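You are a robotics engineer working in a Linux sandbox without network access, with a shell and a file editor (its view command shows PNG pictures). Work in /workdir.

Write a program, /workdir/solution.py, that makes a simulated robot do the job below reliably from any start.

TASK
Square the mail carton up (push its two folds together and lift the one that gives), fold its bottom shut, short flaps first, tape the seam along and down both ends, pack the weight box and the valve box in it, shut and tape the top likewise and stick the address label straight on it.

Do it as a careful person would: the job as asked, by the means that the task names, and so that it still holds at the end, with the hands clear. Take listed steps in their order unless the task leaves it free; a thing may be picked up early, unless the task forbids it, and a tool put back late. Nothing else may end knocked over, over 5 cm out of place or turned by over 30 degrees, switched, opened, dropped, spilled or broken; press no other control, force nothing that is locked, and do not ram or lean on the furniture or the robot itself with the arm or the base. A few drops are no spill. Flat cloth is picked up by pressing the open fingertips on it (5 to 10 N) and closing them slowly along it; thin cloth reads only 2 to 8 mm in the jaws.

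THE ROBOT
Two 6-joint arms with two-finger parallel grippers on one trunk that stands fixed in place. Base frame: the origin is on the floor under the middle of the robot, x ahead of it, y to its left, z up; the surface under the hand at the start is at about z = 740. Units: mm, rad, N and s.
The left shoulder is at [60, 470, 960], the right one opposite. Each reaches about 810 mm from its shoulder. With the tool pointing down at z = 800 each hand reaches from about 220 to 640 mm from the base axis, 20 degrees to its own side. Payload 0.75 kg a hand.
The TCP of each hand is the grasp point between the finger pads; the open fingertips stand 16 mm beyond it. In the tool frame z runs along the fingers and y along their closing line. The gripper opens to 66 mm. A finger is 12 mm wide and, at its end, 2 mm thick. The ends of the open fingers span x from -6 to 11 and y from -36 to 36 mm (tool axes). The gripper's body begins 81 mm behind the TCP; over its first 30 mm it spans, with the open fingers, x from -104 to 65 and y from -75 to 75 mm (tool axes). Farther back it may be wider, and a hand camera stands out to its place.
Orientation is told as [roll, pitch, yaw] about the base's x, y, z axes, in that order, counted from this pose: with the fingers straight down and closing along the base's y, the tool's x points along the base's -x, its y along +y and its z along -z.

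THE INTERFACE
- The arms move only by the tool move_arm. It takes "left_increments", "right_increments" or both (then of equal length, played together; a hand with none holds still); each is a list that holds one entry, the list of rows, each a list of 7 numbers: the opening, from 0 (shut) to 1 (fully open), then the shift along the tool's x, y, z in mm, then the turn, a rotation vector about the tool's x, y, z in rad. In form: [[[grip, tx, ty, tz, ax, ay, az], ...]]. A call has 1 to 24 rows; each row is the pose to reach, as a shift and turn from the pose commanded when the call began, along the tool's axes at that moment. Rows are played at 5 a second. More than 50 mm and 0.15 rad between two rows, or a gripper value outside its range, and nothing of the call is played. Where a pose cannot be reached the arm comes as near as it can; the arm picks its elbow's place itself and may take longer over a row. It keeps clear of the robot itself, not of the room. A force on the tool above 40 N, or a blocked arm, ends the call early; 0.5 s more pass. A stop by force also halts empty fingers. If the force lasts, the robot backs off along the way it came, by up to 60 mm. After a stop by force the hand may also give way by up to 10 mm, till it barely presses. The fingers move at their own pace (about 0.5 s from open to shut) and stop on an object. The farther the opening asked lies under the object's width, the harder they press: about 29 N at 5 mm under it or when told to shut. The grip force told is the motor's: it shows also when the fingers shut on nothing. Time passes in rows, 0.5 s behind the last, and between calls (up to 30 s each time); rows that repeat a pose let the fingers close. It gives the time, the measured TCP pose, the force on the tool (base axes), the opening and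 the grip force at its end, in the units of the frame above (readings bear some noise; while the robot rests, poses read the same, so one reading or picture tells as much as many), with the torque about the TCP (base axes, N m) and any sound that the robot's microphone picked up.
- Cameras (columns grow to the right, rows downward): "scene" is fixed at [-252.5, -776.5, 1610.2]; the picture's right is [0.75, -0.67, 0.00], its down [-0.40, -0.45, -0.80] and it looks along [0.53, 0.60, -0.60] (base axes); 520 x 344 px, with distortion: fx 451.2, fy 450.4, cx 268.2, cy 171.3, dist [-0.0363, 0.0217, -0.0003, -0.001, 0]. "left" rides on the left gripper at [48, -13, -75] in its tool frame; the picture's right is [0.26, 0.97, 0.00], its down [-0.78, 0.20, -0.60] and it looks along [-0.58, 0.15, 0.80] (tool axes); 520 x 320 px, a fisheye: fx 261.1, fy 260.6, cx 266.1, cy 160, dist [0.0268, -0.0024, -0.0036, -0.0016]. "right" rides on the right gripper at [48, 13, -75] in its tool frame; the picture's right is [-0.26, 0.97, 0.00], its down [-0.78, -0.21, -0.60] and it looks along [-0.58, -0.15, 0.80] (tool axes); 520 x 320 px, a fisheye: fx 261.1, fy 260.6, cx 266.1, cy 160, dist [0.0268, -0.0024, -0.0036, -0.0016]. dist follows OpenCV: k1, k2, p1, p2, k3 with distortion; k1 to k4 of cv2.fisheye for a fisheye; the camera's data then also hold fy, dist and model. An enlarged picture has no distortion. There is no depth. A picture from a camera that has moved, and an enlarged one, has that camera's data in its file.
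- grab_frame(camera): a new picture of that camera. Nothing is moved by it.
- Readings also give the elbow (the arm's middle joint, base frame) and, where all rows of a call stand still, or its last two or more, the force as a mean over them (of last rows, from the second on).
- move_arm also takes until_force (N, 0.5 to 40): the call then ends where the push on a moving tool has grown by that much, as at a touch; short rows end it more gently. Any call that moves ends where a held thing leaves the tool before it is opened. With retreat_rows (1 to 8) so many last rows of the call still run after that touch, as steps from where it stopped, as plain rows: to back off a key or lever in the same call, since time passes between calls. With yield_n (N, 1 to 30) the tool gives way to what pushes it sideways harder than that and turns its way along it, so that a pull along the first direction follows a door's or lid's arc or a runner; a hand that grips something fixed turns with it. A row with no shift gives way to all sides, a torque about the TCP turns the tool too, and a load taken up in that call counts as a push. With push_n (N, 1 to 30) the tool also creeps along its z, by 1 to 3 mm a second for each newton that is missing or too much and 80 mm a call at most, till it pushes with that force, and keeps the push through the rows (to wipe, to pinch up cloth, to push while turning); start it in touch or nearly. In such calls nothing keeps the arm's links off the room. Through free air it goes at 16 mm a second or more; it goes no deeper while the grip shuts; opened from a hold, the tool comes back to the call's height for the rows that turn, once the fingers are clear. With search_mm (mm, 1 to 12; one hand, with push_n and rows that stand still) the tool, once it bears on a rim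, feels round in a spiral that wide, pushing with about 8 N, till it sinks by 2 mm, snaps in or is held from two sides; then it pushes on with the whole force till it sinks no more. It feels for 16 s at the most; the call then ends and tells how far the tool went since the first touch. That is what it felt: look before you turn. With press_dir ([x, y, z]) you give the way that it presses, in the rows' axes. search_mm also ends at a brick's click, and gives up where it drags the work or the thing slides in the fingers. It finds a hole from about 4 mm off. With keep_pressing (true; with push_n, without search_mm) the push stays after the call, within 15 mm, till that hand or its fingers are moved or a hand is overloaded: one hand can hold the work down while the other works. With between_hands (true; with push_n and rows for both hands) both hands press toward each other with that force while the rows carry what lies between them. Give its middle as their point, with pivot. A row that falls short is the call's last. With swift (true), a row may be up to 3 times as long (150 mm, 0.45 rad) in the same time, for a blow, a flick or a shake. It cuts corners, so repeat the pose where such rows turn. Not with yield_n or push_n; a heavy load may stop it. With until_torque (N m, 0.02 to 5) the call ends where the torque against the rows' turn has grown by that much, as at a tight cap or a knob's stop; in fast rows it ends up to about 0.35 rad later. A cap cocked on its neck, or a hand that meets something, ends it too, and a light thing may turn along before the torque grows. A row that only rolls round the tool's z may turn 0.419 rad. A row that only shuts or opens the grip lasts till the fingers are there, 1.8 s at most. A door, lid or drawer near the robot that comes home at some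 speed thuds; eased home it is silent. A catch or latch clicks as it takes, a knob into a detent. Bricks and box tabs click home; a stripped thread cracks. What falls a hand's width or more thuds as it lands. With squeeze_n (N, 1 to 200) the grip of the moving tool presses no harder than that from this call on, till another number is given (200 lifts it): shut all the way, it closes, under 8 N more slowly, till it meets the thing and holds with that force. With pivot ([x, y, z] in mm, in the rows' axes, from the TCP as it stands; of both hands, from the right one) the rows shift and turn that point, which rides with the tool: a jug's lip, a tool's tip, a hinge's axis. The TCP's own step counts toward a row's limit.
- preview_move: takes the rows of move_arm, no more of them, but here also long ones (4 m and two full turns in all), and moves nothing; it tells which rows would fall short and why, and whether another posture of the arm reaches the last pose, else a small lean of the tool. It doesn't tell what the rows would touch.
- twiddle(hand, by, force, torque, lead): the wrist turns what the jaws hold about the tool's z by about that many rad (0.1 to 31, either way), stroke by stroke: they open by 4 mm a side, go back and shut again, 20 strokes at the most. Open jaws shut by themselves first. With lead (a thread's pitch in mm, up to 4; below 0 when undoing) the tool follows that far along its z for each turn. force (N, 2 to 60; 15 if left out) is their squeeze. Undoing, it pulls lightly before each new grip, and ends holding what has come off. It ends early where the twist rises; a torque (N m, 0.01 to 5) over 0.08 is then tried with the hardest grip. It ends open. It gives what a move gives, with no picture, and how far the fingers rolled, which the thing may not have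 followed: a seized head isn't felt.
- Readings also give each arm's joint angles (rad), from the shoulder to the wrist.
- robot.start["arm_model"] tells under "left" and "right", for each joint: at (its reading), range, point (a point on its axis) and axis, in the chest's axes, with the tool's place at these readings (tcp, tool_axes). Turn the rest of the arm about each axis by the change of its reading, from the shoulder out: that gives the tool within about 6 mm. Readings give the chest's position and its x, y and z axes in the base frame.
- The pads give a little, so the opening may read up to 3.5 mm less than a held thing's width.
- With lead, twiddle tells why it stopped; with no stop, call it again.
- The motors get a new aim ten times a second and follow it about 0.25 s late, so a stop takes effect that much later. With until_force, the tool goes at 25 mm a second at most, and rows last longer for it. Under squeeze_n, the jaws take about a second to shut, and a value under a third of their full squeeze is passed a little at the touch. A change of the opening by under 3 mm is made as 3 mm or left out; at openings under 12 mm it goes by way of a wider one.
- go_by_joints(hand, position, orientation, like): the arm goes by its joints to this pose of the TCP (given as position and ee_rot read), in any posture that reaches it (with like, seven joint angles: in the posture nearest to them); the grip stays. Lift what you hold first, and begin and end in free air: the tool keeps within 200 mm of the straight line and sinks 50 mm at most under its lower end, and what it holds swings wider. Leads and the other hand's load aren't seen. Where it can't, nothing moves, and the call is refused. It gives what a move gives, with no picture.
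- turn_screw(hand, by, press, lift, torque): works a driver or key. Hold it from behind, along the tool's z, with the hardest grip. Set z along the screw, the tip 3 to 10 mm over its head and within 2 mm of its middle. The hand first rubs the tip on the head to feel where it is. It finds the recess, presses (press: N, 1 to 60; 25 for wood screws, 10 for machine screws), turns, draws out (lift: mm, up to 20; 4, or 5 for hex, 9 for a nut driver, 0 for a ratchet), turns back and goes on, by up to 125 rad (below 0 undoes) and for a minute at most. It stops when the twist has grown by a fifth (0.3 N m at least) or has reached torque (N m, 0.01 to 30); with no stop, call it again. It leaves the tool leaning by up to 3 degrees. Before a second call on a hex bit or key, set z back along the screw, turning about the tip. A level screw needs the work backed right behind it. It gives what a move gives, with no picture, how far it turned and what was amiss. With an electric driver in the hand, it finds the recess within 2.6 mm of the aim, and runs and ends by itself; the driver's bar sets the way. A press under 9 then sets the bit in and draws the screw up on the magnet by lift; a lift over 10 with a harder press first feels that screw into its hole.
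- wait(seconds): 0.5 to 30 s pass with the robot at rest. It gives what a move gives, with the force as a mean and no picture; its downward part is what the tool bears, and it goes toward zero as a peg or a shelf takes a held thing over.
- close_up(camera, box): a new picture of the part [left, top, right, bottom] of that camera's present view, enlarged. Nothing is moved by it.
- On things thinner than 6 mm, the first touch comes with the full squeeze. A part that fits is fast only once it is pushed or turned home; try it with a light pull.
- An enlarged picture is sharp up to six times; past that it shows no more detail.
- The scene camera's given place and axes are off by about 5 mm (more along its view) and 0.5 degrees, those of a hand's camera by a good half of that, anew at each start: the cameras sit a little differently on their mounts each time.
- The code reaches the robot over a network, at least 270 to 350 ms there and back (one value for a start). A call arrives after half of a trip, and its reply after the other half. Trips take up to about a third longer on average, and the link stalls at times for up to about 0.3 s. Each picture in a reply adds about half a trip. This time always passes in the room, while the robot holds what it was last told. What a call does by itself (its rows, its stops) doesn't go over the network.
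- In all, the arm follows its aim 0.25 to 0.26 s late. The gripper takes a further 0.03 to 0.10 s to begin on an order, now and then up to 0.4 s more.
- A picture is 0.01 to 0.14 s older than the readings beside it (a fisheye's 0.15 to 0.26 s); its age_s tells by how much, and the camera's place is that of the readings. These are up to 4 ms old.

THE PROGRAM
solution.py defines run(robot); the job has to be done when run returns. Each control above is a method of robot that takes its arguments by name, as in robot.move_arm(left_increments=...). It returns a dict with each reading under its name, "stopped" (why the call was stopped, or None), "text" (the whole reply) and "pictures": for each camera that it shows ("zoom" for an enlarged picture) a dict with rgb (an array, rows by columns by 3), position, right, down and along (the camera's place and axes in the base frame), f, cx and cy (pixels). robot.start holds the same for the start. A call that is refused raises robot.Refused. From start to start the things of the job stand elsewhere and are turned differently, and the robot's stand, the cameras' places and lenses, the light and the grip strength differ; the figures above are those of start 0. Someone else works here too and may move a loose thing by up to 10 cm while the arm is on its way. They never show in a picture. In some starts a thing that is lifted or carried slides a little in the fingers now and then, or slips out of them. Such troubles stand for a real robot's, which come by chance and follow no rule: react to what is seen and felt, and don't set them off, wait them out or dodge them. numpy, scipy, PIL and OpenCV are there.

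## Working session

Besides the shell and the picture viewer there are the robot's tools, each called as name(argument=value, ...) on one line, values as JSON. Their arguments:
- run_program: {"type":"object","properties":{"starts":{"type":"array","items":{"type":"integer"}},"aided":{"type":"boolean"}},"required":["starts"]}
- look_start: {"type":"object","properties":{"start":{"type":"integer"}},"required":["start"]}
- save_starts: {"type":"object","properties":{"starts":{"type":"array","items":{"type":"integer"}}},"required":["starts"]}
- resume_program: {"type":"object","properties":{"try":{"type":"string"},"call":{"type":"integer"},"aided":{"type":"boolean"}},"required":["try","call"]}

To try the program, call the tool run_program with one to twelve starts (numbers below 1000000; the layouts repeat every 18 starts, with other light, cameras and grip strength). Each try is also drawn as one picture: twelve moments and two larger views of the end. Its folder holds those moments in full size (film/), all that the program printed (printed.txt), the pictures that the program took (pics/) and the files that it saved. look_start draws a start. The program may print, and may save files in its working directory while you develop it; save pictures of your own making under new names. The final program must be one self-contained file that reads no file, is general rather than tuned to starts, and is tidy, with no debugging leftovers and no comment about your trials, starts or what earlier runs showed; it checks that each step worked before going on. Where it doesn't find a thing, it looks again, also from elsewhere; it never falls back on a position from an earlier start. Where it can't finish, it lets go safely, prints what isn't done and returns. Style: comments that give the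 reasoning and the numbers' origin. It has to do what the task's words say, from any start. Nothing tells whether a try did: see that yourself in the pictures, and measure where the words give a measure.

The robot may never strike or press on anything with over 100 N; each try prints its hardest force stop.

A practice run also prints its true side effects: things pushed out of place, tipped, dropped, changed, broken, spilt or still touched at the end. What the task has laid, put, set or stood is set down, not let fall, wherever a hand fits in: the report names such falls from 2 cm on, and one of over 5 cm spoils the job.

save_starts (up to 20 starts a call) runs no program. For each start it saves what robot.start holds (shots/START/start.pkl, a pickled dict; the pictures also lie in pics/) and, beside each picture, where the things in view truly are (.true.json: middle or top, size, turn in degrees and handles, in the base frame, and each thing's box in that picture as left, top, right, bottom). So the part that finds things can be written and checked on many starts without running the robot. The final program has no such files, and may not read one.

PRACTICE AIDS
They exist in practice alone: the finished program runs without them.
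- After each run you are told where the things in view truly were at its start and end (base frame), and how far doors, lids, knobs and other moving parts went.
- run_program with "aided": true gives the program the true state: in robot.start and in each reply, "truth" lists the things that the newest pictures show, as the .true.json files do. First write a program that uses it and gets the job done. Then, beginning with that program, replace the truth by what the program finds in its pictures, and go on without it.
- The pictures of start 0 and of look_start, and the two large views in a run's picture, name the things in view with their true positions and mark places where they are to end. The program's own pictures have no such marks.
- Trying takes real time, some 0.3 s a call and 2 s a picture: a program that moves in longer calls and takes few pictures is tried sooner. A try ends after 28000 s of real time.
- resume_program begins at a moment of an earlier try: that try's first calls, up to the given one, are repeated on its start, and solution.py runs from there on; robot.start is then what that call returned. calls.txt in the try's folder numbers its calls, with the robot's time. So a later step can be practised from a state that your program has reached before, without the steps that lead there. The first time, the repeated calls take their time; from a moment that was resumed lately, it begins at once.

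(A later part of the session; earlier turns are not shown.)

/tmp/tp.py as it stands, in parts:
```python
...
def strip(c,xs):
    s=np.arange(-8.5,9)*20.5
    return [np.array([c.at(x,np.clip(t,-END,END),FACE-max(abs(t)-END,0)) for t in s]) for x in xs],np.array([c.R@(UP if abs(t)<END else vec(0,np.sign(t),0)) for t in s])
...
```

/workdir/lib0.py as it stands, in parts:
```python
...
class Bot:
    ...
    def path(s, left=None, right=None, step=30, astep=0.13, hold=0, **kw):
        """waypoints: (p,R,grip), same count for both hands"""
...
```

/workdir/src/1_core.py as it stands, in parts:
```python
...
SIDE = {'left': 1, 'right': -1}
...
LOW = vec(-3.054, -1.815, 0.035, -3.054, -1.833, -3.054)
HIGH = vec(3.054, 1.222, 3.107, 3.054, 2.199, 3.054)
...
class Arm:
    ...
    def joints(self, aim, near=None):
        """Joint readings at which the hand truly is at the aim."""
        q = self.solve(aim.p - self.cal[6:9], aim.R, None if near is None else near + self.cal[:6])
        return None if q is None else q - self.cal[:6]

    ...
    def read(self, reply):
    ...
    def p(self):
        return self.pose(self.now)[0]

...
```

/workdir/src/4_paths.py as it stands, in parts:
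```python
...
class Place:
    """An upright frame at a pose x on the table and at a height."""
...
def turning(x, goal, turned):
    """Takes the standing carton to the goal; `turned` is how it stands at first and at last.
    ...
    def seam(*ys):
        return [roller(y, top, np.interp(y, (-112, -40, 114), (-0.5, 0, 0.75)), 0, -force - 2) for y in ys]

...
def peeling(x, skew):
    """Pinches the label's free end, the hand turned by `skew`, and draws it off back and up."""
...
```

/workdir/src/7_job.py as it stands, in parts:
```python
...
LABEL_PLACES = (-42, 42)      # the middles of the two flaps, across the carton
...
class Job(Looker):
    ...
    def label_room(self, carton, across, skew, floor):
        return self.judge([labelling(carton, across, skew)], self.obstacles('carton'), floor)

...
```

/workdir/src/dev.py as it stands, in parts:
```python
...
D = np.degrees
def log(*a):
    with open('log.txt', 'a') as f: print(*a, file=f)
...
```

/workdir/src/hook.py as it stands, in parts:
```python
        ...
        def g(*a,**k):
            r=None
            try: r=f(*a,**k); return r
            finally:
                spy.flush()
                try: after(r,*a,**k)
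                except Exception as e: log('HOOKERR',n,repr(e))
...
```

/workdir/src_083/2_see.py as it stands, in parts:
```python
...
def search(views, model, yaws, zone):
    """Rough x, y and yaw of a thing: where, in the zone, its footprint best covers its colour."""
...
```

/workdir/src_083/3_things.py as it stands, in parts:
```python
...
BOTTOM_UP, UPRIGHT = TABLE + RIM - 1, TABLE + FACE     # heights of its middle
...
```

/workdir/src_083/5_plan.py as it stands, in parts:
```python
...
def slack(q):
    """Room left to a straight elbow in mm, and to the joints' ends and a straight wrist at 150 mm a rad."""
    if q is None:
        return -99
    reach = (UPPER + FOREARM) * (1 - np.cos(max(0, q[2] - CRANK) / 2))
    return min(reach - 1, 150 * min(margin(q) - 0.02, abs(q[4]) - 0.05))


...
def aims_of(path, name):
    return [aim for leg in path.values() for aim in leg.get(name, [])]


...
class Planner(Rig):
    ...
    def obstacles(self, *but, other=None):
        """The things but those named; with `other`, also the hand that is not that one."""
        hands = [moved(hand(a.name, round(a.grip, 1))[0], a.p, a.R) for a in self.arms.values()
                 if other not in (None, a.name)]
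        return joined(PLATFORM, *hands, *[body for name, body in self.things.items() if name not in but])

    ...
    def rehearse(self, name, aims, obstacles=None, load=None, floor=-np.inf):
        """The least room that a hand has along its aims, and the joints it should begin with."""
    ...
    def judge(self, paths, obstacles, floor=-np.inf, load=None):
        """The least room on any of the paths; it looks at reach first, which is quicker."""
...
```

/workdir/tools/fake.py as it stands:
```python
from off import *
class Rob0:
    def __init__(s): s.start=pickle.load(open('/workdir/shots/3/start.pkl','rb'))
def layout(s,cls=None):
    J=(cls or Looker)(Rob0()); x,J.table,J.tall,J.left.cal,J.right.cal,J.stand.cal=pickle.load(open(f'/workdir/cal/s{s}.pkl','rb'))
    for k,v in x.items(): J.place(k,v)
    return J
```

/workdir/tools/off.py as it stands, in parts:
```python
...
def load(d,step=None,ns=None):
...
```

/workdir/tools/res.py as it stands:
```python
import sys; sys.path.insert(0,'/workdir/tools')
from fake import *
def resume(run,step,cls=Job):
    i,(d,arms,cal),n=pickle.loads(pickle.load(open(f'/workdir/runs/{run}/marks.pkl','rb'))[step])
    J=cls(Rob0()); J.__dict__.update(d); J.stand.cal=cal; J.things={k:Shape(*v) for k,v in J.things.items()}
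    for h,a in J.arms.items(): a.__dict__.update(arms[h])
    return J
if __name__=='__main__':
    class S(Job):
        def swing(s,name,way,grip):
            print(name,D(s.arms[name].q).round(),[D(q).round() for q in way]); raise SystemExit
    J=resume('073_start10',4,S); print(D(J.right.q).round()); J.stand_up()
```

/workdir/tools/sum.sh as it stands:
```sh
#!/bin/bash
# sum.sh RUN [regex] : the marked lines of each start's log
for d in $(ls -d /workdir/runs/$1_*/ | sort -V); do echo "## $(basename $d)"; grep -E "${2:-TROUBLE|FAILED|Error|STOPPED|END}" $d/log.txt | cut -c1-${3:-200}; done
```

run_program(starts=[30,35,40,41,43,44,45,49], aided=true)

```text
start 30: the program ran to its end; ended at 1442 s after 638 calls; force stops 0; side effects: none; picture: runs/084_start30/film.png
truly, at the start (base frame, mm): weight box middle [445.0, 105.0, 758.0], turned -110.0 degrees; mail carton inside top [419.0, -115.0, 828.0], turned -92.0 degrees; valve box middle [322.0, 81.0, 760.0], turned -76.0 degrees; address label middle [576.0, 208.0, 815.0], turned -75.0 degrees; mail carton front bottom flap middle [370.0, -114.0, 742.0], turned to 0.0 degrees (shut 90.0, open 0.0); mail carton left bottom flap middle [375.0, -79.0, 749.0], turned to 0.0 degrees (shut 90.0, open 0.0); mail carton back bottom flap middle [365.0, -284.0, 752.0], turned to 0.0 degrees (shut 90.0, open 0.0); mail carton left wall middle [465.0, -82.0, 749.0], turned to 2.0 degrees (shut 90.0, open 0.0); mail carton back wall middle [458.0, -286.0, 752.0], turned to 178.0 degrees (shut 90.0, open 0.0); mail carton right bottom flap middle [367.0, -319.0, 745.0], turned to -0.0 degrees (shut 90.0, open 0.0); mail carton right wall middle [457.0, -322.0, 745.0], turned to 2.0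 degrees (shut 90.0, open 0.0); mail carton front top flap middle [557.0, -120.0, 742.0], turned to 0.0 degrees (shut 90.0, open 0.0); mail carton left top flap middle [555.0, -84.0, 749.0], turned to 0.0 degrees (shut 90.0, open 0.0); mail carton back top flap middle [552.0, -289.0, 752.0], turned to 0.0 degrees (shut 90.0, open 0.0); mail carton right top flap middle [547.0, -324.0, 745.0], turned to -0.0 degrees (shut 90.0, open 0.0); label feeder middle [602.0, 215.0, 777.0], turned -75.0 degrees
truly, at the end (base frame, mm): mail carton middle [494.0, -157.0, 792.0], turned -62.0 degrees; address label middle [454.0, -178.0, 845.0], turned -152.0 degrees; red tape gun middle [464.0, -528.0, 769.0], turned 21.0 degrees; mail carton right top flap middle [454.0, -269.0, 837.0], turned to 93.0 degrees (shut 90.0, open 0.0); mail carton right wall middle [474.0, -307.0, 792.0], turned to 89.0 degrees (shut 90.0, open 0.0); mail carton back top flap middle [380.0, -220.0, 843.0], turned to 90.3 degrees (shut 90.0, open 0.0); mail carton back wall middle [341.0, -240.0, 792.0], turned to 91.0 degrees (shut 90.0, open 0.0); label feeder middle [602.0, 215.0, 777.0], turned -75.0 degrees
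truly, parts that move: mail carton front bottom flap turns from 90 (shut) to 0 (open) degrees: 0 at the start, 0 to 90.4 on the way, 90.1 at the end; mail carton left bottom flap turns from 90 (shut) to 0 (open) degrees: 0 at the start, 0 to 147.4 on the way, 89.7 at the end; mail carton back bottom flap turns from 90 (shut) to 0 (open) degrees: 0 at the start, 0 to 90.4 on the way, 90 at the end; mail carton left wall turns from 90 (shut) to 0 (open) degrees: 2 at the start, 2 to 132.2 on the way, 89 at the end; mail carton back wall turns from 90 (shut) to 0 (open) degrees: 178 at the start, 47.8 to 178 on the way, 91 at the end; mail carton right bottom flap turns from 90 (shut) to 0 (open) degrees: -0 at the start, -0 to 153.1 on the way, 89.9 at the end; mail carton right wall turns from 90 (shut) to 0 (open) degrees: 2 at the start, 2 to 132.2 on the way, 89 at the end; mail carton front top flap turns from 90 (shut) to 0 (open) degrees: 0 at the start, -42.1 to 90.5 on the way, 90.4 at the end

start 35: the program ran to its end; ended at 1455 s after 635 calls; force stops 0; side effects: none; picture: runs/084_start35/film.png
truly, at the start (base frame, mm): mail carton middle [381.0, -145.0, 742.0], turned -53.0 degrees; weight box middle [376.0, 64.0, 758.0], turned 58.0 degrees; mail carton inside top [345.0, -172.0, 828.0], turned -53.0 degrees; valve box middle [257.0, 77.0, 760.0], turned 102.0 degrees; address label middle [541.0, 78.0, 815.0], turned -89.0 degrees; mail carton back bottom flap middle [407.0, -337.0, 752.0], turned to 0.0 degrees (shut 90.0, open 0.0); mail carton back wall middle [483.0, -281.0, 752.0], turned to 178.0 degrees (shut 90.0, open 0.0); mail carton right bottom flap middle [431.0, -363.0, 745.0], turned to -0.0 degrees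 (shut 90.0, open 0.0); mail carton front bottom flap middle [306.0, -201.0, 742.0], turned to 0.0 degrees (shut 90.0, open 0.0); mail carton left bottom flap middle [288.0, -170.0, 749.0], turned to 0.0 degrees (shut 90.0, open 0.0); mail carton left wall middle [360.0, -117.0, 749.0], turned to 2.0 degrees (shut 90.0, open 0.0); mail carton back top flap middle [558.0, -226.0, 752.0], turned to 0.0 degrees (shut 90.0, open 0.0); mail carton front top flap middle [457.0, -89.0, 742.0], turned to 0.0 degrees (shut 90.0, open 0.0); mail carton left top flap middle [433.0, -63.0, 749.0], turned to 0.0 degrees (shut 90.0, open 0.0); label feeder middle [567.0, 79.0, 777.0], turned -89.0 degrees; red tape gun middle [477.0, -543.0, 769.0], turned 37.0 degrees
truly, at the end (base frame, mm): mail carton middle [493.0, -165.0, 792.0], turned -62.0 degrees; address label middle [376.0, -222.0, 845.0], turned -153.0 degrees; red tape gun middle [491.0, -538.0, 769.0], turned 37.0 degrees; mail carton right top flap middle [453.0, -274.0, 837.0], turned to 93.3 degrees (shut 90.0, open 0.0); mail carton right wall middle [472.0, -312.0, 792.0], turned to 90.5 degrees (shut 90.0, open 0.0); mail carton back top flap middle [377.0, -224.0, 843.0], turned to 90.4 degrees (shut 90.0, open 0.0); mail carton back wall middle [338.0, -244.0, 792.0], turned to 89.5 degrees (shut 90.0, open 0.0); mail carton front top flap middle [455.0, -185.0, 843.0], turned to 90.4 degrees (shut 90.0, open 0.0)
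truly, parts that move: mail carton back bottom flap turns from 90 (shut) to 0 (open) degrees: 0 at the start, 0 to 90.4 on the way, 90 at the end; mail carton back wall turns from 90 (shut) to 0 (open) degrees: 178 at the start, 45.4 to 178 on the way, 89.5 at the end; mail carton right bottom flap turns from 90 (shut) to 0 (open) degrees: -0 at the start, -0 to 153.2 on the way, 89.7 at the end; mail carton front bottom flap turns from 90 (shut) to 0 (open) degrees: 0 at the start, 0 to 90.5 on the way, 90 at the end; mail carton left bottom flap turns from 90 (shut) to 0 (open) degrees: 0 at the start, 0 to 147.4 on the way, 89.7 at the end; mail carton left wall turns from 90 (shut) to 0 (open) degrees: 2 at the start, 2 to 134.6 on the way, 90.5 at the end; mail carton back top flap turns from 90 (shut) to 0 (open) degrees: 0 at the start, -42.8 to 90.4 on the way, 90.4 at the end; mail carton front top flap turns from 90 (shut) to 0 (open) degrees: 0 at the start, -43.6 to 90.5 on the way, 90.4 at the end
Trouble: the weight box has moved.

start 40: the program ran to its end; ended at 2010 s after 868 calls; force stops 0; side effects: none; picture: runs/084_start40/film.png
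truly, at the start (base frame, mm): mail carton middle [490.0, -65.0, 742.0], turned -90.0 degrees; weight box middle [406.0, 116.0, 758.0], turned 19.0 degrees; mail carton inside top [445.0, -65.0, 828.0], turned -90.0 degrees; valve box middle [373.0, 236.0, 760.0], turned -99.0 degrees; address label middle [615.0, 180.0, 815.0], turned -90.0 degrees; mail carton back bottom flap middle [396.0, -235.0, 752.0], turned to 0.0 degrees (shut 90.0, open 0.0); mail carton front bottom flap middle [396.0, -65.0, 742.0], turned to 0.0 degrees (shut 90.0, open 0.0); mail carton left bottom flap middle [400.0, -30.0, 749.0], turned to 0.0 degrees (shut 90.0, open 0.0); mail carton back wall middle [490.0, -235.0, 752.0], turned to 178.0 degrees (shut 90.0, open 0.0); mail carton left wall middle [490.0, -30.0, 749.0], turned to 2.0 degrees (shut 90.0, open 0.0); mail carton back top flap middle [584.0, -235.0, 752.0], turned to 0.0 degrees (shut 90.0, open 0.0); mail carton front top flap middle [584.0, -65.0, 742.0], turned to 0.0 degrees (shut 90.0, open 0.0); mail carton left top flap middle [580.0, -30.0, 749.0], turned to 0.0 degrees (shut 90.0, open 0.0); label feeder middle [641.0, 180.0, 777.0], turned -90.0 degrees
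truly, at the end (base frame, mm): mail carton middle [497.0, -154.0, 792.0], turned -61.0 degrees; address label middle [615.0, 180.0, 815.0], turned -90.0 degrees; red tape gun middle [476.0, -510.0, 769.0], turned 8.0 degrees; mail carton right top flap middle [459.0, -266.0, 836.0], turned to 94.0 degrees (shut 90.0, open 0.0); mail carton right wall middle [480.0, -303.0, 792.0], turned to 89.8 degrees (shut 90.0, open 0.0); mail carton back top flap middle [383.0, -218.0, 843.0], turned to 90.5 degrees (shut 90.0, open 0.0); mail carton back wall middle [345.0, -239.0, 792.0], turned to 90.2 degrees (shut 90.0, open 0.0)
truly, parts that move: mail carton back bottom flap turns from 90 (shut) to 0 (open) degrees: 0 at the start, 0 to 90.6 on the way, 90 at the end; mail carton front bottom flap turns from 90 (shut) to 0 (open) degrees: 0 at the start, 0 to 90.5 on the way, 90 at the end; mail carton left bottom flap turns from 90 (shut) to 0 (open) degrees: 0 at the start, 0 to 147.8 on the way, 89.7 at the end; mail carton back wall turns from 90 (shut) to 0 (open) degrees: 178 at the start, 47.8 to 178 on the way, 90.2 at the end; mail carton left wall turns from 90 (shut) to 0 (open) degrees: 2 at the start, 2 to 132.2 on the way, 89.8 at the end; mail carton back top flap turns from 90 (shut) to 0 (open) degrees: 0 at the start, -46.2 to 90.5 on the way, 90.5 at the end; mail carton front top flap turns from 90 (shut) to 0 (open) degrees: 0 at the start, -44.1 to 90.5 on the way, 90.5 at the end; mail carton left top flap turns from 90 (shut) to 0 (open) degrees: 0 at the start, 0 to 147.5 on the way, 94 at the end
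Trouble: the valve box has moved.
Trouble: the tape did not take all along.
Trouble: the tape did not take all along.
Trouble: the tape did not take all along.
Trouble: the tape did not take all along.
Trouble: an arm was stopped on its way.

start 41: the program ran to its end; ended at 1066 s after 462 calls; force stops 0; side effects: none; picture: runs/084_start41/film.png
truly, at the start (base frame, mm): mail carton middle [380.0, -94.0, 742.0], turned -75.0 degrees; weight box middle [400.0, 222.0, 758.0], turned -134.0 degrees; mail carton inside top [337.0, -105.0, 828.0], turned -75.0 degrees; valve box middle [362.0, 101.0, 760.0], turned 174.0 degrees; address label middle [637.0, 123.0, 815.0], turned -117.0 degrees; mail carton left bottom flap middle [284.0, -83.0, 749.0], turned to 0.0 degrees (shut 90.0, open 0.0); mail carton front bottom flap middle [289.0, -118.0, 742.0], turned to 0.0 degrees (shut 90.0, open 0.0); mail carton left wall middle [371.0, -60.0, 749.0], turned to 2.0 degrees (shut 90.0, open 0.0); mail carton back bottom flap middle [333.0, -282.0, 752.0], turned to 0.0 degrees (shut 90.0, open 0.0); mail carton back wall middle [424.0, -258.0, 752.0], turned to 178.0 degrees (shut 90.0, open 0.0); mail carton left top flap middle [458.0, -37.0, 749.0], turned to 0.0 degrees (shut 90.0, open 0.0); mail carton front top flap middle [471.0, -69.0, 742.0], turned to 0.0 degrees (shut 90.0, open 0.0); mail carton right bottom flap middle [346.0, -315.0, 745.0], turned to -0.0 degrees (shut 90.0, open 0.0); mail carton right wall middle [433.0, -292.0, 745.0], turned to 2.0 degrees (shut 90.0, open 0.0); mail carton back top flap middle [515.0, -234.0, 752.0], turned to 0.0 degrees (shut 90.0, open 0.0); label feeder middle [660.0, 111.0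, 777.0], turned -117.0 degrees
truly, at the end (base frame, mm): mail carton middle [464.0, -190.0, 792.0], turned -70.0 degrees; weight box middle [379.0, -218.0, 762.0], turned -160.0 degrees; mail carton inside top [383.0, -219.0, 748.0], turned -70.0 degrees; valve box middle [377.0, -219.0, 800.0], turned -161.0 degrees; address label middle [637.0, 123.0, 815.0], turned -117.0 degrees; mail carton right top flap middle [423.0, -333.0, 882.0], turned to 0.0 degrees (shut 90.0, open 0.0); mail carton back top flap middle [285.0, -252.0, 883.0], turned to -22.0 degrees (shut 90.0, open 0.0); mail carton right wall middle [423.0, -333.0, 792.0], turned to 90.5 degrees (shut 90.0, open 0.0); red tape gun middle [541.0, -601.0, 769.0], turned 11.0 degrees; mail carton back wall middle [300.0, -246.0, 792.0], turned to 89.5 degrees (shut 90.0, open 0.0); mail carton right bottom flap middle [409.0, -292.0, 747.0], turned to 91.7 degrees (shut 90.0, open 0.0); mail carton front top flap middle [478.0, -185.0, 884.0], turned to -19.9 degrees (shut 90.0, open 0.0); mail carton back bottom flap middle [341.0, -232.0, 742.0], turned to 90.3 degrees (shut 90.0, open 0.0)
truly, parts that move: mail carton left bottom flap turns from 90 (shut) to 0 (open) degrees: 0 at the start, 0 to 146.6 on the way, 91.1 at the end; mail carton front bottom flap turns from 90 (shut) to 0 (open) degrees: 0 at the start, 0 to 90.5 on the way, 90.4 at the end; mail carton left wall turns from 90 (shut) to 0 (open) degrees: 2 at the start, 2 to 133.9 on the way, 90.5 at the end; mail carton back bottom flap turns from 90 (shut) to 0 (open) degrees: 0 at the start, 0 to 90.5 on the way, 90.3 at the end; mail carton back wall turns from 90 (shut) to 0 (open) degrees: 178 at the start, 46.1 to 178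 on the way, 89.5 at the end; mail carton left top flap turns from 90 (shut) to 0 (open) degrees: 0 at the start, 0 to 0 on the way, 0 at the end; mail carton front top flap turns from 90 (shut) to 0 (open) degrees: 0 at the start, -38.8 to 3.9 on the way, -19.9 at the end; mail carton right bottom flap turns from 90 (shut) to 0 (open) degrees: -0 at the start, -0 to 152.9 on the way, 91.7 at the end
Trouble: a place is out of reach.
Trouble: a place is out of reach.
Trouble: a place is out of reach.
Trouble: a place is out of reach.
Trouble: a place is out of reach.

start 43: the program ran to its end; ended at 1452 s after 656 calls; force stops 0; side effects: none; picture: runs/084_start43/film.png
truly, at the start (base frame, mm): mail carton middle [413.0, -110.0, 742.0], turned -93.0 degrees; weight box middle [408.0, 106.0, 758.0], turned 16.0 degrees; mail carton inside top [369.0, -108.0, 828.0], turned -93.0 degrees; valve box middle [266.0, 86.0, 760.0], turned -86.0 degrees; address label middle [528.0, 152.0, 815.0], turned -94.0 degrees; label feeder middle [554.0, 150.0, 777.0], turned -94.0 degrees; mail carton front bottom flap middle [320.0, -105.0, 742.0], turned to 0.0 degrees (shut 90.0, open 0.0); mail carton left bottom flap middle [325.0, -70.0, 749.0], turned to 0.0 degrees (shut 90.0, open 0.0); mail carton back bottom flap middle [311.0, -275.0, 752.0], turned to 0.0 degrees (shut 90.0, open 0.0); mail carton left wall middle [415.0, -75.0, 749.0], turned to 2.0 degrees (shut 90.0, open 0.0); mail carton back wall middle [405.0, -280.0, 752.0], turned to 178.0 degrees (shut 90.0, open 0.0); mail carton right bottom flap middle [313.0, -310.0, 745.0], turned to -0.0 degrees (shut 90.0, open 0.0); mail carton right wall middle [403.0, -315.0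, 745.0], turned to 2.0 degrees (shut 90.0, open 0.0); mail carton left top flap middle [505.0, -79.0, 749.0], turned to 0.0 degrees (shut 90.0, open 0.0); mail carton front top flap middle [507.0, -115.0, 742.0], turned to 0.0 degrees (shut 90.0, open 0.0); mail carton back top flap middle [499.0, -284.0, 752.0], turned to 0.0 degrees (shut 90.0, open 0.0)
truly, at the end (base frame, mm): mail carton middle [493.0, -159.0, 792.0], turned -61.0 degrees; address label middle [378.0, -221.0, 845.0], turned -153.0 degrees; red tape gun middle [426.0, -545.0, 769.0], turned 23.0 degrees; mail carton right top flap middle [456.0, -270.0, 837.0], turned to 93.3 degrees (shut 90.0, open 0.0); mail carton right wall middle [477.0, -308.0, 792.0], turned to 90.0 degrees (shut 90.0, open 0.0); mail carton back top flap middle [379.0, -223.0, 843.0], turned to 90.4 degrees (shut 90.0, open 0.0); mail carton back wall middle [341.0, -244.0, 792.0], turned to 90.0 degrees (shut 90.0, open 0.0); mail carton front top flap middle [455.0, -180.0, 843.0], turned to 90.4 degrees (shut 90.0, open 0.0); label feeder middle [554.0, 150.0, 777.0], turned -94.0 degrees
truly, parts that move: mail carton front bottom flap turns from 90 (shut) to 0 (open) degrees: 0 at the start, 0 to 90.5 on the way, 90 at the end; mail carton left bottom flap turns from 90 (shut) to 0 (open) degrees: 0 at the start, 0 to 147.2 on the way, 89.7 at the end; mail carton back bottom flap turns from 90 (shut) to 0 (open) degrees: 0 at the start, 0 to 90.5 on the way, 90 at the end; mail carton left wall turns from 90 (shut) to 0 (open) degrees: 2 at the start, 2 to 134.2 on the way, 90 at the end; mail carton back wall turns from 90 (shut) to 0 (open) degrees: 178 at the start, 45.8 to 178 on the way, 90 at the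 end; mail carton right bottom flap turns from 90 (shut) to 0 (open) degrees: -0 at the start, -0 to 153 on the way, 89.7 at the end; mail carton right wall turns from 90 (shut) to 0 (open) degrees: 2 at the start, 2 to 134.2 on the way, 90 at the end; mail carton left top flap turns from 90 (shut) to 0 (open) degrees: 0 at the start, 0 to 147 on the way, 92.7 at the end
Trouble: the weight box has moved.

start 44: the program ran to its end; ended at 1601 s after 675 calls; force stops 0; side effects: none; picture: runs/084_start44/film.png
truly, at the start (base frame, mm): mail carton middle [442.0, -198.0, 742.0], turned -65.0 degrees; weight box middle [445.0, 63.0, 758.0], turned -62.0 degrees; mail carton inside top [402.0, -217.0, 828.0], turned -65.0 degrees; valve box middle [324.0, 25.0, 760.0], turned -70.0 degrees; address label middle [585.0, 51.0, 815.0], turned -75.0 degrees; mail carton left bottom flap middle [346.0, -204.0, 749.0], turned to 0.0 degrees (shut 90.0, open 0.0); mail carton front bottom flap middle [357.0, -238.0, 742.0], turned to 0.0 degrees (shut 90.0, open 0.0); mail carton left wall middle [427.0, -166.0, 749.0], turned to 2.0 degrees (shut 90.0, open 0.0); mail carton back bottom flap middle [429.0, -392.0, 752.0], turned to 0.0 degrees (shut 90.0, open 0.0); mail carton left top flap middle [509.0, -128.0, 749.0], turned to 0.0 degrees (shut 90.0, open 0.0); mail carton front top flap middle [527.0, -159.0, 742.0], turned to 0.0 degrees (shut 90.0, open 0.0); mail carton back wall middle [514.0, -352.0, 752.0], turned to 178.0 degrees (shut 90.0, open 0.0); mail carton back top flap middle [599.0, -313.0, 752.0], turned to 0.0 degrees (shut 90.0, open 0.0); label feeder middle [610.0, 58.0, 777.0], turned -75.0 degrees
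truly, at the end (base frame, mm): mail carton middle [496.0, -153.0, 792.0], turned -59.0 degrees; address label middle [380.0, -217.0, 845.0], turned -149.0 degrees; red tape gun middle [464.0, -614.0, 769.0], turned -9.0 degrees; mail carton right top flap middle [462.0, -262.0, 837.0], turned to 93.2 degrees (shut 90.0, open 0.0); mail carton right wall middle [482.0, -300.0, 792.0], turned to 91.8 degrees (shut 90.0, open 0.0); mail carton back top flap middle [381.0, -215.0, 843.0], turned to 90.2 degrees (shut 90.0, open 0.0); mail carton back wall middle [344.0, -237.0, 792.0], turned to 88.2 degrees (shut 90.0, open 0.0)
truly, parts that move: mail carton left bottom flap turns from 90 (shut) to 0 (open) degrees: 0 at the start, 0 to 147.3 on the way, 89.7 at the end; mail carton front bottom flap turns from 90 (shut) to 0 (open) degrees: 0 at the start, 0 to 90.3 on the way, 90 at the end; mail carton left wall turns from 90 (shut) to 0 (open) degrees: 2 at the start, 2 to 133.7 on the way, 91.8 at the end; mail carton back bottom flap turns from 90 (shut) to 0 (open) degrees: 0 at the start, 0 to 90.3 on the way, 90 at the end; mail carton left top flap turns from 90 (shut) to 0 (open) degrees: 0 at the start, 0 to 147.1 on the way, 90.4 at the end; mail carton front top flap turns from 90 (shut) to 0 (open) degrees: 0 at the start, -44.7 to 90.4 on the way, 90.3 at the end; mail carton back wall turns from 90 (shut) to 0 (open) degrees: 178 at the start, 46.3 to 178 on the way, 88.2 at the end; mail carton back top flap turns from 90 (shut) to 0 (open) degrees: 0 at the start, -45.7 to 90.3 on the way, 90.2 at the end
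Trouble: the tape did not take all along.

start 45: the program ran to its end; ended at 1544 s after 699 calls; force stops 0; side effects: none; picture: runs/084_start45/film.png
truly, at the start (base frame, mm): mail carton middle [372.0, -240.0, 742.0], turned -91.0 degrees; weight box middle [263.0, 119.0, 758.0], turned -79.0 degrees; mail carton inside top [327.0, -240.0, 828.0], turned -91.0 degrees; valve box middle [293.0, -25.0, 760.0], turned 91.0 degrees; address label middle [487.0, 9.0, 815.0], turned -58.0 degrees; mail carton back wall middle [370.0, -410.0, 752.0], turned to 178.0 degrees (shut 90.0, open 0.0); mail carton back top flap middle [464.0, -411.0, 752.0], turned to 0.0 degrees (shut 90.0, open 0.0); mail carton back bottom flap middle [276.0, -409.0, 752.0], turned to 0.0 degrees (shut 90.0, open 0.0); mail carton left wall middle [372.0, -205.0, 749.0], turned to 2.0 degrees (shut 90.0, open 0.0); mail carton front top flap middle [466.0, -241.0, 742.0], turned to 0.0 degrees (shut 90.0, open 0.0); mail carton front bottom flap middle [278.0, -239.0, 742.0], turned to 0.0 degrees (shut 90.0, open 0.0); mail carton left top flap middle [462.0, -206.0, 749.0], turned to 0.0 degrees (shut 90.0, open 0.0); mail carton left bottom flap middle [282.0, -204.0, 749.0], turned to 0.0 degrees (shut 90.0, open 0.0); label feeder middle [509.0, 23.0, 777.0], turned -58.0 degrees; leaflet middle [726.0, -311.0, 873.0], turned -107.0 degrees; red tape gun middle [463.0, -683.0, 769.0], turned 19.0 degrees
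truly, at the end (base frame, mm): mail carton middle [470.0, -175.0, 792.0], turned -65.0 degrees; address label middle [350.0, -222.0, 845.0], turned -154.0 degrees; red tape gun middle [471.0, -687.0, 769.0], turned 17.0 degrees; mail carton right top flap middle [425.0, -280.0, 837.0], turned to 93.2 degrees (shut 90.0, open 0.0); mail carton right wall middle [442.0, -319.0, 792.0], turned to 92.0 degrees (shut 90.0, open 0.0); mail carton back top flap middle [350.0, -225.0, 843.0], turned to 90.2 degrees (shut 90.0, open 0.0); mail carton back wall middle [311.0, -243.0, 792.0], turned to 88.0 degrees (shut 90.0, open 0.0); mail carton front top flap middle [431.0, -193.0, 843.0], turned to 90.3 degrees (shut 90.0, open 0.0)
truly, parts that move: mail carton back wall turns from 90 (shut) to 0 (open) degrees: 178 at the start, 46.1 to 178 on the way, 88 at the end; mail carton back top flap turns from 90 (shut) to 0 (open) degrees: 0 at the start, -44.3 to 90.3 on the way, 90.2 at the end; mail carton back bottom flap turns from 90 (shut) to 0 (open) degrees: 0 at the start, 0 to 90.3 on the way, 90 at the end; mail carton left wall turns from 90 (shut) to 0 (open) degrees: 2 at the start, 2 to 133.9 on the way, 92 at the end; mail carton front top flap turns from 90 (shut) to 0 (open) degrees: 0 at the start, -43.1 to 90.4 on the way, 90.3 at the end; mail carton front bottom flap turns from 90 (shut) to 0 (open) degrees: 0 at the start, 0 to 90.4 on the way, 90 at the end; mail carton left top flap turns from 90 (shut) to 0 (open) degrees: 0 at the start, 0 to 147.5 on the way, 90.4 at the end; mail carton left bottom flap turns from 90 (shut) to 0 (open) degrees: 0 at the start, 0 to 147.7 on the way, 89.7 at the end
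Trouble: the carton did not slide along.
Trouble: the weight box has moved.
Trouble: a place is out of reach.
Trouble: a place is out of reach.

start 49: the program ran to its end; ended at 1706 s after 728 calls; force stops 0; side effects: none; picture: runs/084_start49/film.png
truly, at the start (base frame, mm): mail carton middle [414.0, 18.0, 742.0], turned -109.0 degrees; weight box middle [336.0, 238.0, 758.0], turned -97.0 degrees; mail carton inside top [372.0, 32.0, 828.0], turned -109.0 degrees; valve box middle [222.0, 144.0, 760.0], turned -97.0 degrees; address label middle [439.0, 237.0, 815.0], turned -67.0 degrees; mail carton back wall middle [360.0, -143.0, 752.0], turned to 178.0 degrees (shut 90.0, open 0.0); mail carton back bottom flap middle [271.0, -113.0, 752.0], turned to 0.0 degrees (shut 90.0, open 0.0); mail carton front bottom flap middle [325.0, 48.0, 742.0], turned to 0.0 degrees (shut 90.0, open 0.0); mail carton back top flap middle [449.0, -173.0, 752.0], turned to 0.0 degrees (shut 90.0, open 0.0); mail carton left wall middle [425.0, 52.0, 749.0], turned to 2.0 degrees (shut 90.0, open 0.0); mail carton left bottom flap middle [340.0, 80.0, 749.0], turned to 0.0 degrees (shut 90.0, open 0.0); mail carton front top flap middle [503.0, -12.0, 742.0], turned to 0.0 degrees (shut 90.0, open 0.0); mail carton left top flap middle [510.0, 23.0, 749.0], turned to 0.0 degrees (shut 90.0, open 0.0); label feeder middle [463.0, 247.0, 777.0], turned -67.0 degrees; red tape gun middle [337.0, -403.0, 769.0], turned 17.0 degrees; leaflet middle [750.0, -130.0, 873.0], turned -91.0 degrees
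truly, at the end (base frame, mm): mail carton middle [457.0, -178.0, 792.0], turned -75.0 degrees; address label middle [406.0, -173.0, 845.0], turned -165.0 degrees; red tape gun middle [345.0, -402.0, 769.0], turned 16.0 degrees; label feeder middle [456.0, 247.0, 777.0], turned -69.0 degrees; mail carton right top flap middle [394.0, -277.0, 837.0], turned to 93.1 degrees (shut 90.0, open 0.0); mail carton right wall middle [405.0, -319.0, 792.0], turned to 90.2 degrees (shut 90.0, open 0.0); mail carton back top flap middle [331.0, -212.0, 843.0], turned to 90.4 degrees (shut 90.0, open 0.0); mail carton back wall middle [289.0, -224.0, 792.0], turned to 89.8 degrees (shut 90.0, open 0.0); mail carton front top flap middle [415.0, -190.0, 843.0], turned to 90.4 degrees (shut 90.0, open 0.0)
truly, parts that move: mail carton back wall turns from 90 (shut) to 0 (open) degrees: 178 at the start, 45 to 178 on the way, 89.8 at the end; mail carton back bottom flap turns from 90 (shut) to 0 (open) degrees: 0 at the start, 0 to 90.5 on the way, 90 at the end; mail carton front bottom flap turns from 90 (shut) to 0 (open) degrees: 0 at the start, 0 to 90.5 on the way, 90 at the end; mail carton back top flap turns from 90 (shut) to 0 (open) degrees: 0 at the start, -43.2 to 90.5 on the way, 90.4 at the end; mail carton left wall turns from 90 (shut) to 0 (open) degrees: 2 at the start, 2 to 135 on the way, 90.2 at the end; mail carton left bottom flap turns from 90 (shut) to 0 (open) degrees: 0 at the start, 0 to 147.1 on the way, 89.7 at the end; mail carton front top flap turns from 90 (shut) to 0 (open) degrees: 0 at the start, -42 to 90.5 on the way, 90.4 at the end; mail carton left top flap turns from 90 (shut) to 0 (open) degrees: 0 at the start, 0 to 147.3 on the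 way, 92.5 at the end
Trouble: the weight box has moved.
```

```bash
cd /workdir && cat > tools/roll.py <<'E'
"""roll.py RUN : true lateral place of the roller and sounds in each taping call"""
import re,glob,sys
for d in sorted(glob.glob(f'/workdir/runs/{sys.argv[1]}_start*')):
    s=''
    for l in open(d+'/log.txt'):
        m=re.search(r'ROLL\[([^\]]*)\] ax\[([^\]]*)\] est\[([^\]]*)\]',l)
        if l.startswith('@ held'): s=''
        if m and 'follow' in l:
            r,a,e=[[int(v) for v in g.split()] for g in m.groups()]
            h=l.split('heard:')[1].split('|')[0].split('ROLL')[0] if 'heard:' in l else ''
            if r[2]<100: s+='%d/%d%s '%(r[0],e[0],''.join(w.strip()[0] for w in h.split(',')) if h else '')
        if l.startswith('@ tape lies'): print(d[-2:],l[12],s)
E
python3 tools/roll.py 084; bash tools/sum.sh 084 'TROUBLE a p|TROUBLE an|FAILED' 150 | uniq
```

```text
30 T 0/-1 -1/-1 -3/-2r 2/1r 3/1 2/-1rrr 1/0r 3/1rr 2/0rrr 1/0rr -1/-4 0/-3 3/-2r 2/-1r 4/-2s 
30 T -3/1 -3/-2rsr -8/-4sr -2/0rr -3/0 -1/-1rrr -1/0r 1/3rr 2/3rrr 0/2rr -3/-2 -3/-3 0/-1r 2/0rsr 2/0rs 
35 T 3/1 2/2r 1/-1r 1/1r 0/0 -1/-2rrr -2/-2r -2/1rr -2/-2rrr 0/-2rr -3/-2 -2/-3 1/-3r 2/-2r -2/-3s 
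35 T -5/-1 -3/0rsr -7/-3srr -3/0r -5/-1 -5/-3rrr -6/-5r -3/0rr -6/-2rrr -4/-2rr -2/0 -3/-3 -1/-2r -4/-2rsr -2/-2rs 
40 T -8/0 -2/0 -6/-2 -4/0r -7/-2 -10/-2rrr -10/-1rr -10/3r -14/0rrr -14/-1rr -15/-4 -15/-2 -12/-1r -13/-1r -12/-1s 
40 F -4/1 -9/-2rsr -12/-4 -12/-1sr -12/-1 -13/-5 -12/-4sr -10/4rr -12/2rrr -11/0rr -12/-2 -13/-2 -10/-1r -9/-1rsr -7/0rs 
40 F -5/-1 -7/0rsr -15/-4 -13/2sr -14/-1 -17/-4 -15/-2 -11/3sr -14/-1rr -13/1rr -16/-2 -15/-1 -15/-1 -17/-1 -17/-1s 
40 F -5/-1 -9/-2r -17/-6 -13/1 -15/1 -16/4 -31/-5 -93/-5 -105/-7 -107/-7 -101/0 -97/2 -103/13 -33/1 
40 F -6/1 -12/-2rsr -15/-4 -16/0 -15/-2 -19/-4s -14/-1 -15/2 -16/1 -17/0 -18/-5 -18/-4 -18/-1 -21/-3 -18/-2 
41 T -4/-1 -4/-1r -4/-3r 0/0r -3/0 -2/-1rrr -5/-3r 3/0rrr 5/0rr 3/-1rr -1/-4 1/-2 2/-3r 2/-1r 4/0s 
43 T 1/1 2/1r -3/-3r 2/2r 2/2 1/-1rrr 0/-1r 0/2rr 0/1rrr 4/2rr 1/1 2/2 7/1r 9/2r 7/3s 
43 T 0/3 -6/-3rsr -7/-4sr -4/0rr -3/0 -4/-2rrr -5/-3r -3/1rr -3/2rrr -5/1rr -3/1 -3/-1 1/1r 2/0rrsr 2/1s 
44 T -3/1 -4/-1r -7/-3r -5/0rr -5/1 -4/-2rrr -6/-2rr -8/0r -6/-2rrr -5/-1rr -3/-3 -5/-3 -5/-3r -7/-3r -5/-3s 
44 F 0/2 -6/-2rsr -6/-4 -5/0sr -5/0 -8/-2rrr -8/-1r -7/3r -13/0rr -14/-1rrr -10/-4 -13/-5 -16/-4r -18/-3rsr -14/-3s 
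44 T 2/2 -4/-2rsr -7/-4 -6/0sr -5/0 -10/-4rrr -8/-3r -8/2r -10/1rr -11/0rrr -12/-3 -12/-3 -18/-2r -20/-2rsr -14/-2s 
45 T -3/0 -1/-1 -1/-2r 0/0r 0/0 -1/-3rr -2/-2rr 0/2r 2/0rrr 0/-1rr 5/-3 5/-2r 4/-2r 4/-3s 
45 T 2/1 -1/-1rsr -2/-5srr 0/-1r 1/-2 -3/-4rrr -8/-5r -4/1rrr -6/0rr -8/-2rr -5/-2 -6/-3 -4/0r -5/-1rsr -4/-3rs 
49 T 
49 T -1/0 -2/-1rsr -5/-4srr -3/0r -1/0 -6/-4rrr -4/-1r -4/3rr -6/3rrr -5/3rr -8/-2 -8/-1 -1/-1r -1/-1rsr 1/0rs 
## 084_start30
## 084_start35
## 084_start40
@ TROUBLE an arm was stopped on its way ['seal:447', 'take_gun:371', 'follow:31', 'move:-1258', 'play:-1296', 'go_on:-1290'] 
===== FAILED
## 084_start41
@ TROUBLE a place is out of reach ['fold_short:333', 'bring:223', 'handle:204', 'close_in:44', 'approach:-195', 'check:-1526'] 
===== FAILED
## 084_start43
## 084_start44
## 084_start45
@ TROUBLE a place is out of reach ['stick_label:517', 'take_label:492', 'follow:31', 'move:-1261', 'check:-1526'] 
## 084_start49
```

```bash
cd /workdir
python3 - <<'E'
import sys,re; sys.path.insert(0,'tools')
from off import *
rows=[]
for run in ('084_start40','084_start44'):
    L=open(f'runs/{run}/log.txt').read().split('\n')
    ns=[int(l.split()[0]) for l in L if 'gun_held' in l and l[0].isdigit()]; print(ns)
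    V,M,T=load(run,ns=ns[3:6])
    rows.append(np.hstack([cv2.resize(v.rgb,(520,320)) for v in V]))
cv2.imwrite('pics/m.png',np.vstack(rows)[...,::-1])
E
grep -A19 "@ held" runs/084_start40/log.txt | sed -n 22,42p | sed -E 's/attempt:[0-9]+\///; s/ (bb|bt|fb|ft|lb|lt|rb|rt)-?[0-9]+\b//g; s/ r\[[^]]*\] e\[[^]]*\] F\[[^]]*\]//; s/\/follow:31//' | cut -c1-170
```

```text
[261, 262, 263, 537, 538, 539, 620, 621, 622, 704, 705, 706, 788, 789, 790]
[222, 223, 224, 511, 512, 513, 593, 594, 595]
@ held [ 52.5 -51.  -17.9  -5.6] n 153 w0.00 sig [0.3 0.5 0.2 0.4] est c [ 35.5 -17.9  37.1] h [-18.1  -0.3 -32.7] true c [ 36.3 -16.5  33.6] h [-21.1   1.1 -39.6]
540 1191 tape:431 g21.8 ROLL[-4 -156 12] ax[0 0] est[1 -159 10]
541 1192 seal:448/tape:432 g21.8 ROLL[-6 -155 7] ax[-1 0] est[-1 -158 4]
542 1195 tape:433 g24.1 heard: rip, snap, rip ROLL[-9 -135 -3] ax[-1 0] est[-2 -119 11] | K[422 -194 792] y28 t90 lw90
543 1197 tape:433 g24.8 ROLL[-12 -135 30] ax[-2 1] est[-4 -116 47]
544 1203 tape:433 g22.1 heard: snap, rip ROLL[-12 -109 64] ax[0 2] est[-1 -117 60]
545 1204 tape:433 g22.7 ROLL[-12 -107 64] ax[0 2] est[-1 -122 54] | K[422 -194 792] y28 t90 lw90
546 1210 tape:433 g22.9 ROLL[-13 -47 65] ax[0 2] est[-5 -66 58] | K[422 -194 792] y28 t90 lw90
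547 1213 tape:433 g22.9 heard: snap, rip ROLL[-12 -20 64] ax[1 2] est[-4 -39 60]
548 1218 tape:434 l[452 -88 857] e[1 0 0] F[7 -4 24] g0.0
549 1224 tape:435 g21.8 heard: rip, rip ROLL[-10 19 64] ax[1 2] est[4 18 63]
550 1230 tape:435 g22.5 heard: rip, rip, rip ROLL[-12 70 64] ax[1 2] est[2 80 58]
551 1234 tape:435 g23.1 heard: rip, rip ROLL[-11 111 64] ax[2 1] est[0 125 52]
552 1240 tape:435 g21.8 ROLL[-12 143 52] ax[2 0] est[-2 141 54]
553 1241 tape:435 g21.8 ROLL[-13 143 42] ax[2 0] est[-2 142 44]
554 1242 tape:435 g23.3 heard: rip ROLL[-10 138 32] ax[3 0] est[-1 122 48]
555 1245 tape:435 g23.3 heard: rip, snap, rip ROLL[-9 138 -5] ax[3 0] est[-1 122 12]
556 1251 tape:436 g22.3 heard: rip, snap ROLL[-7 168 54] ax[1 0] est[0 154 59]
557 1253 tape:436 g22.3 ROLL[-8 165 107] ax[1 1] est[0 152 109]
558 1259 tape:437 l[446 -77 890] e[1 0 -1] F[9 -10 -3] g0.0 g22.3 ROLL[-9 -31 129] ax[0 1] est[1 -43 130]
--
```

View /workdir/pics/m.png

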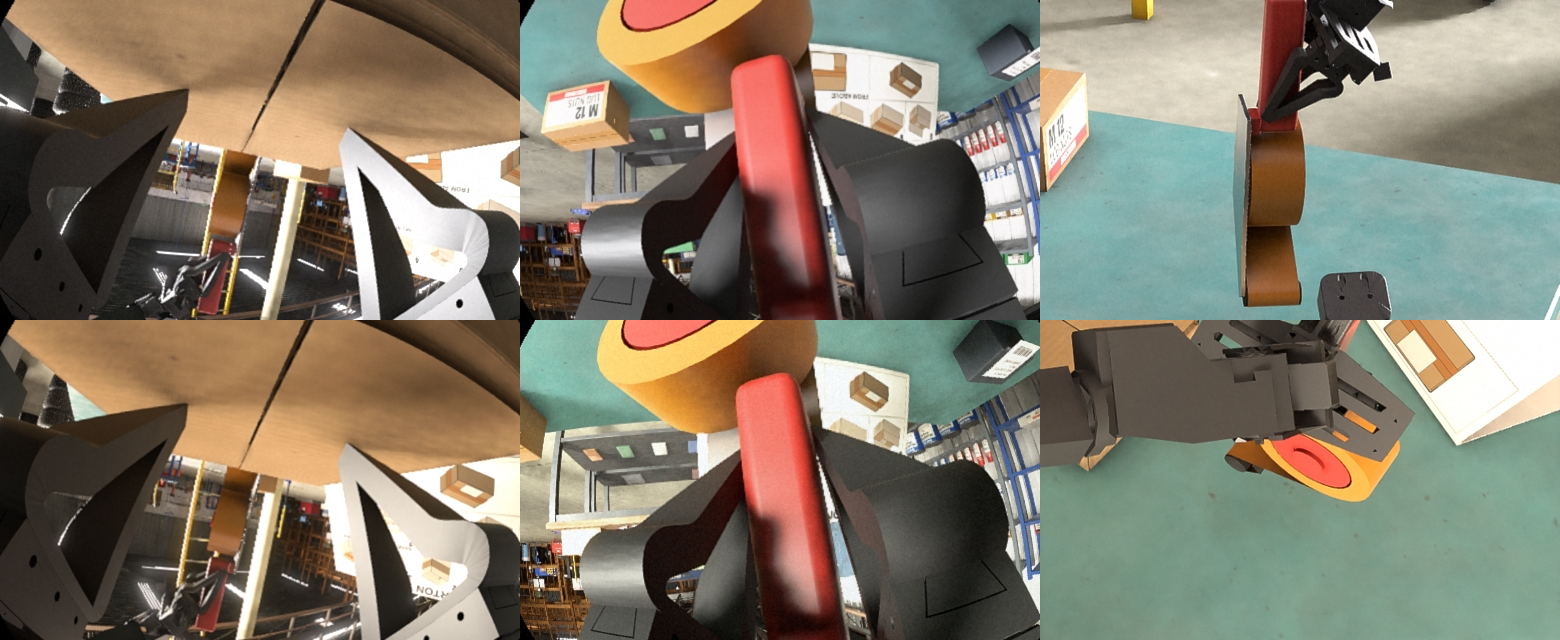

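```bash
cd /workdir && grep -E "=====|@ look carton" runs/084_start41/log.txt | sed -n '/===== 7/,$p' | cut -c1-75 | head -12; python3 - <<'E'
import sys; sys.path.insert(0,'tools')
from res import *
J=resume('084_start41',11); x=J.x['carton']; print(x[:2],D(x[2]))
def show(J,path,name,every=1):
    r,q=J.rehearse(name,aims_of(path,name)); print(name,round(r,1))
    for leg,v in path.items():
        for a in v.get(name,[])[::every]:
            q2=J.arms[name].joints(a,q); q=q if q2 is None else q2
            if slack(q2)<12: print('  ',leg,a.p.round(),None if q2 is None else D(q2).round(),round(slack(q2),1))
for n in SIDE: show(J,turning(x,x,(1,1)),n)
print(D(LOW),D(HIGH))
J=resume('084_start45',13); x=J.x['label']; print(x, J.x['carton'][:3])
c=Place(J.x['carton'],UPRIGHT)
for s in np.arange(-6,7)*.1: print('%.1f'%s,round(J.judge([peeling(x,s)],None)),round(J.judge([peeling(x,s)],J.obstacles('label'))),[round(J.label_room(c,a,s,-999)) for a in LABEL_PLACES],end=' | ')
E
echo; grep -A60 "===== 13" runs/084_start45/log.txt | grep -E "^@" | cut -c1-100;  grep -E "^@ label" runs/084_start*/log.txt | cut -c10-140
```

```text
===== 7 turn it upright cpu 28
@ look carton [410 -206 32 1 90 54 85] err [-1.1 2.6 -0.3] n542 w0.00 s0.3 
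@ look carton [409 -204 32 1 90 55 85] err [-2.7 4.1 -0.3] n185 w0.02 s0.8 
@ look carton [409 -204 32 1 90 55 89] err [-2. 4. -0.4] n185 w0.01 s0.7 | 
===== 8 spread the top flaps cpu 38
@ look carton [383 -216 22 0 0 2 1] err [-2.6 1.9 -0.7] n535 w0.00 s0.3 | K
@ look carton [383 -217 23 0 0 -1 -1] err [-2.5 0.5 0.6] n307 w0.00 s0.5 | 
@ look carton [380 -216 19 0 0 -20 -20] err [-2.6 2.1 -0. ] n556 w0.00 s0.3
===== 9 pack the weight box cpu 40
@ look carton [379 -216 20 -1 0 -21 -22] err [-3.4 1.6 0.3] n438 w0.00 s0.4
@ look carton [380 -215 20 -1 1 -19 -22] err [-2.2 2.8 0.5] n432 w0.00 s0.3
===== 10 pack the valve box cpu 42
[ 379.9 -214.9] 19.91005836078641
left 6.0
   above [324. -58. 871.] [ -62.   36.  109.    3.  -40. -171.] 6.5
   near [328. -69. 821.] [ -62.   45.  104.    2.  -45. -171.] 8.2
   press [332. -83. 821.] [ -62.   46.  100.    2.  -42. -171.] 8.1
   press [332. -83. 821.] [ -62.   46.  100.    2.  -42. -171.] 8.1
   lift [332. -83. 821.] [ -62.   46.  100.    2.  -42. -171.] 8.1
   turn [332. -83. 821.] [ -62.   46.  100.    2.  -42. -171.] 8.1
   turn [332. -83. 821.] [ -62.   46.  100.    2.  -42. -171.] 8.1
   down [332. -83. 821.] [ -62.   46.  100.    2.  -42. -171.] 8.1
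   off [332. -83. 821.] [ -62.   46.  100.    2.  -42. -171.] 8.1
   off [328. -71. 821.] [ -62.   45.  103.    2.  -44. -171.] 8.2
   off [322. -54. 881.] [ -62.   34.  110.    3.  -40. -172.] 6.0
right 20
[-175. -104.    2. -175. -105. -175.] [175.  70. 178. 175. 126. 175.]
[492.7   8.5   0.6] [ 396.5 -210.     0.4]
-0.6 20 2 [10, -99] | -0.5 20 1 [20, 5] | -0.4 12 -1 [20, 17] | -0.3 -2 -2 [20, 20] | -0.2 -24 -24 [20, 20] | -0.1 -99 -99 [8, 20] | 0.0 -99 -99 [-3, 9] | 0.1 -99 -99 [18, -4] | 0.2 -99 -99 [20, 17] | 0.3 -99 -99 [20, 20] | 0.4 -99 -99 [20, 20] | 0.5 -99 -99 [12, 20] | 0.6 -99 -99 [-99, 14] | 
@ look carton [397 -210 26 -2 90 89 89] err [6.3 -1. 0.8] n508 w0.00 s0.3 | K[390 -209 792] y26 t90 
@ look label [493 9 32] err [5.6 0.1 -0.2] n304 w0.01 s0.3 |
@ look label [490 7 32] err [2.9 -2.4 -0.5] n231 w0.01 s0.3 |
@ TROUBLE a place is out of reach ['stick_label:517', 'take_label:492', 'follow:31', 'move:-1261', '
@ look carton [396 -209 26 -1 90 94 95] err [5.2 -0.4 0.8] n427 w0.00 s0.5 | K[390 -209 792] y26 t90
@ look label [492 9 32] err [5.4 -0.2 -0.2] n337 w0.01 s0.3 |
@ look label [490 7 32] err [2.8 -2.4 -0.2] n229 w0.01 s0.3 |
@ TROUBLE a place is out of reach ['stick_label:517', 'take_label:492', 'follow:31', 'move:-1261', '
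@ look carton [396 -208 26 0 89 87 87] err [5.8 0.5 1. ] n417 w0.01 s0.5 | K[390 -209 792] y26 t90 b
@ look label [493 9 32] err [5.6 -0.1 -0.3] n284 w0.01 s0.3 |
start30/log.txt:@ label held [-5.4 -0.4 -1.1] skew -5.729577951308233
start30/log.txt:@ label [ 452.6 -181.2  118.2] n 269 true [454.0, -178.0, 845.0] -152.0 carton -62.0
start35/log.txt:@ label held [ 6.  -1.6  1.9] skew 5.729577951308233
start35/log.txt:@ label [ 376.7 -219.5  116.8] n 244 true [376.0, -222.0, 845.0] -153.0 carton -62.0
start43/log.txt:@ label held [ 5.6 -1.3  1.8] skew 5.729577951308233
start43/log.txt:@ label [ 375.3 -222.5  117.3] n 328 true [378.0, -221.0, 845.0] -153.0 carton -61.0
start44/log.txt:@ label held [-23.   -2.3  -2.3] skew -22.918311805232932
start44/log.txt:@ label [ 378.8 -223.3  120.5] n 291 true [380.0, -217.0, 845.0] -149.0 carton -59.0
start45/log.txt:@ label held [-34.1  -2.4  -1.2] skew -34.3774677078494
start45/log.txt:@ label [ 355.  -221.   116.2] n 258 true [350.0, -222.0, 845.0] -154.0 carton -65.0
start49/log.txt:@ label held [37.1  0.1 -1.6] skew 34.3774677078494
start49/log.txt:@ label [ 401.5 -174.1  104.6] n 303 true [406.0, -173.0, 845.0] -165.0 carton -75.0
```

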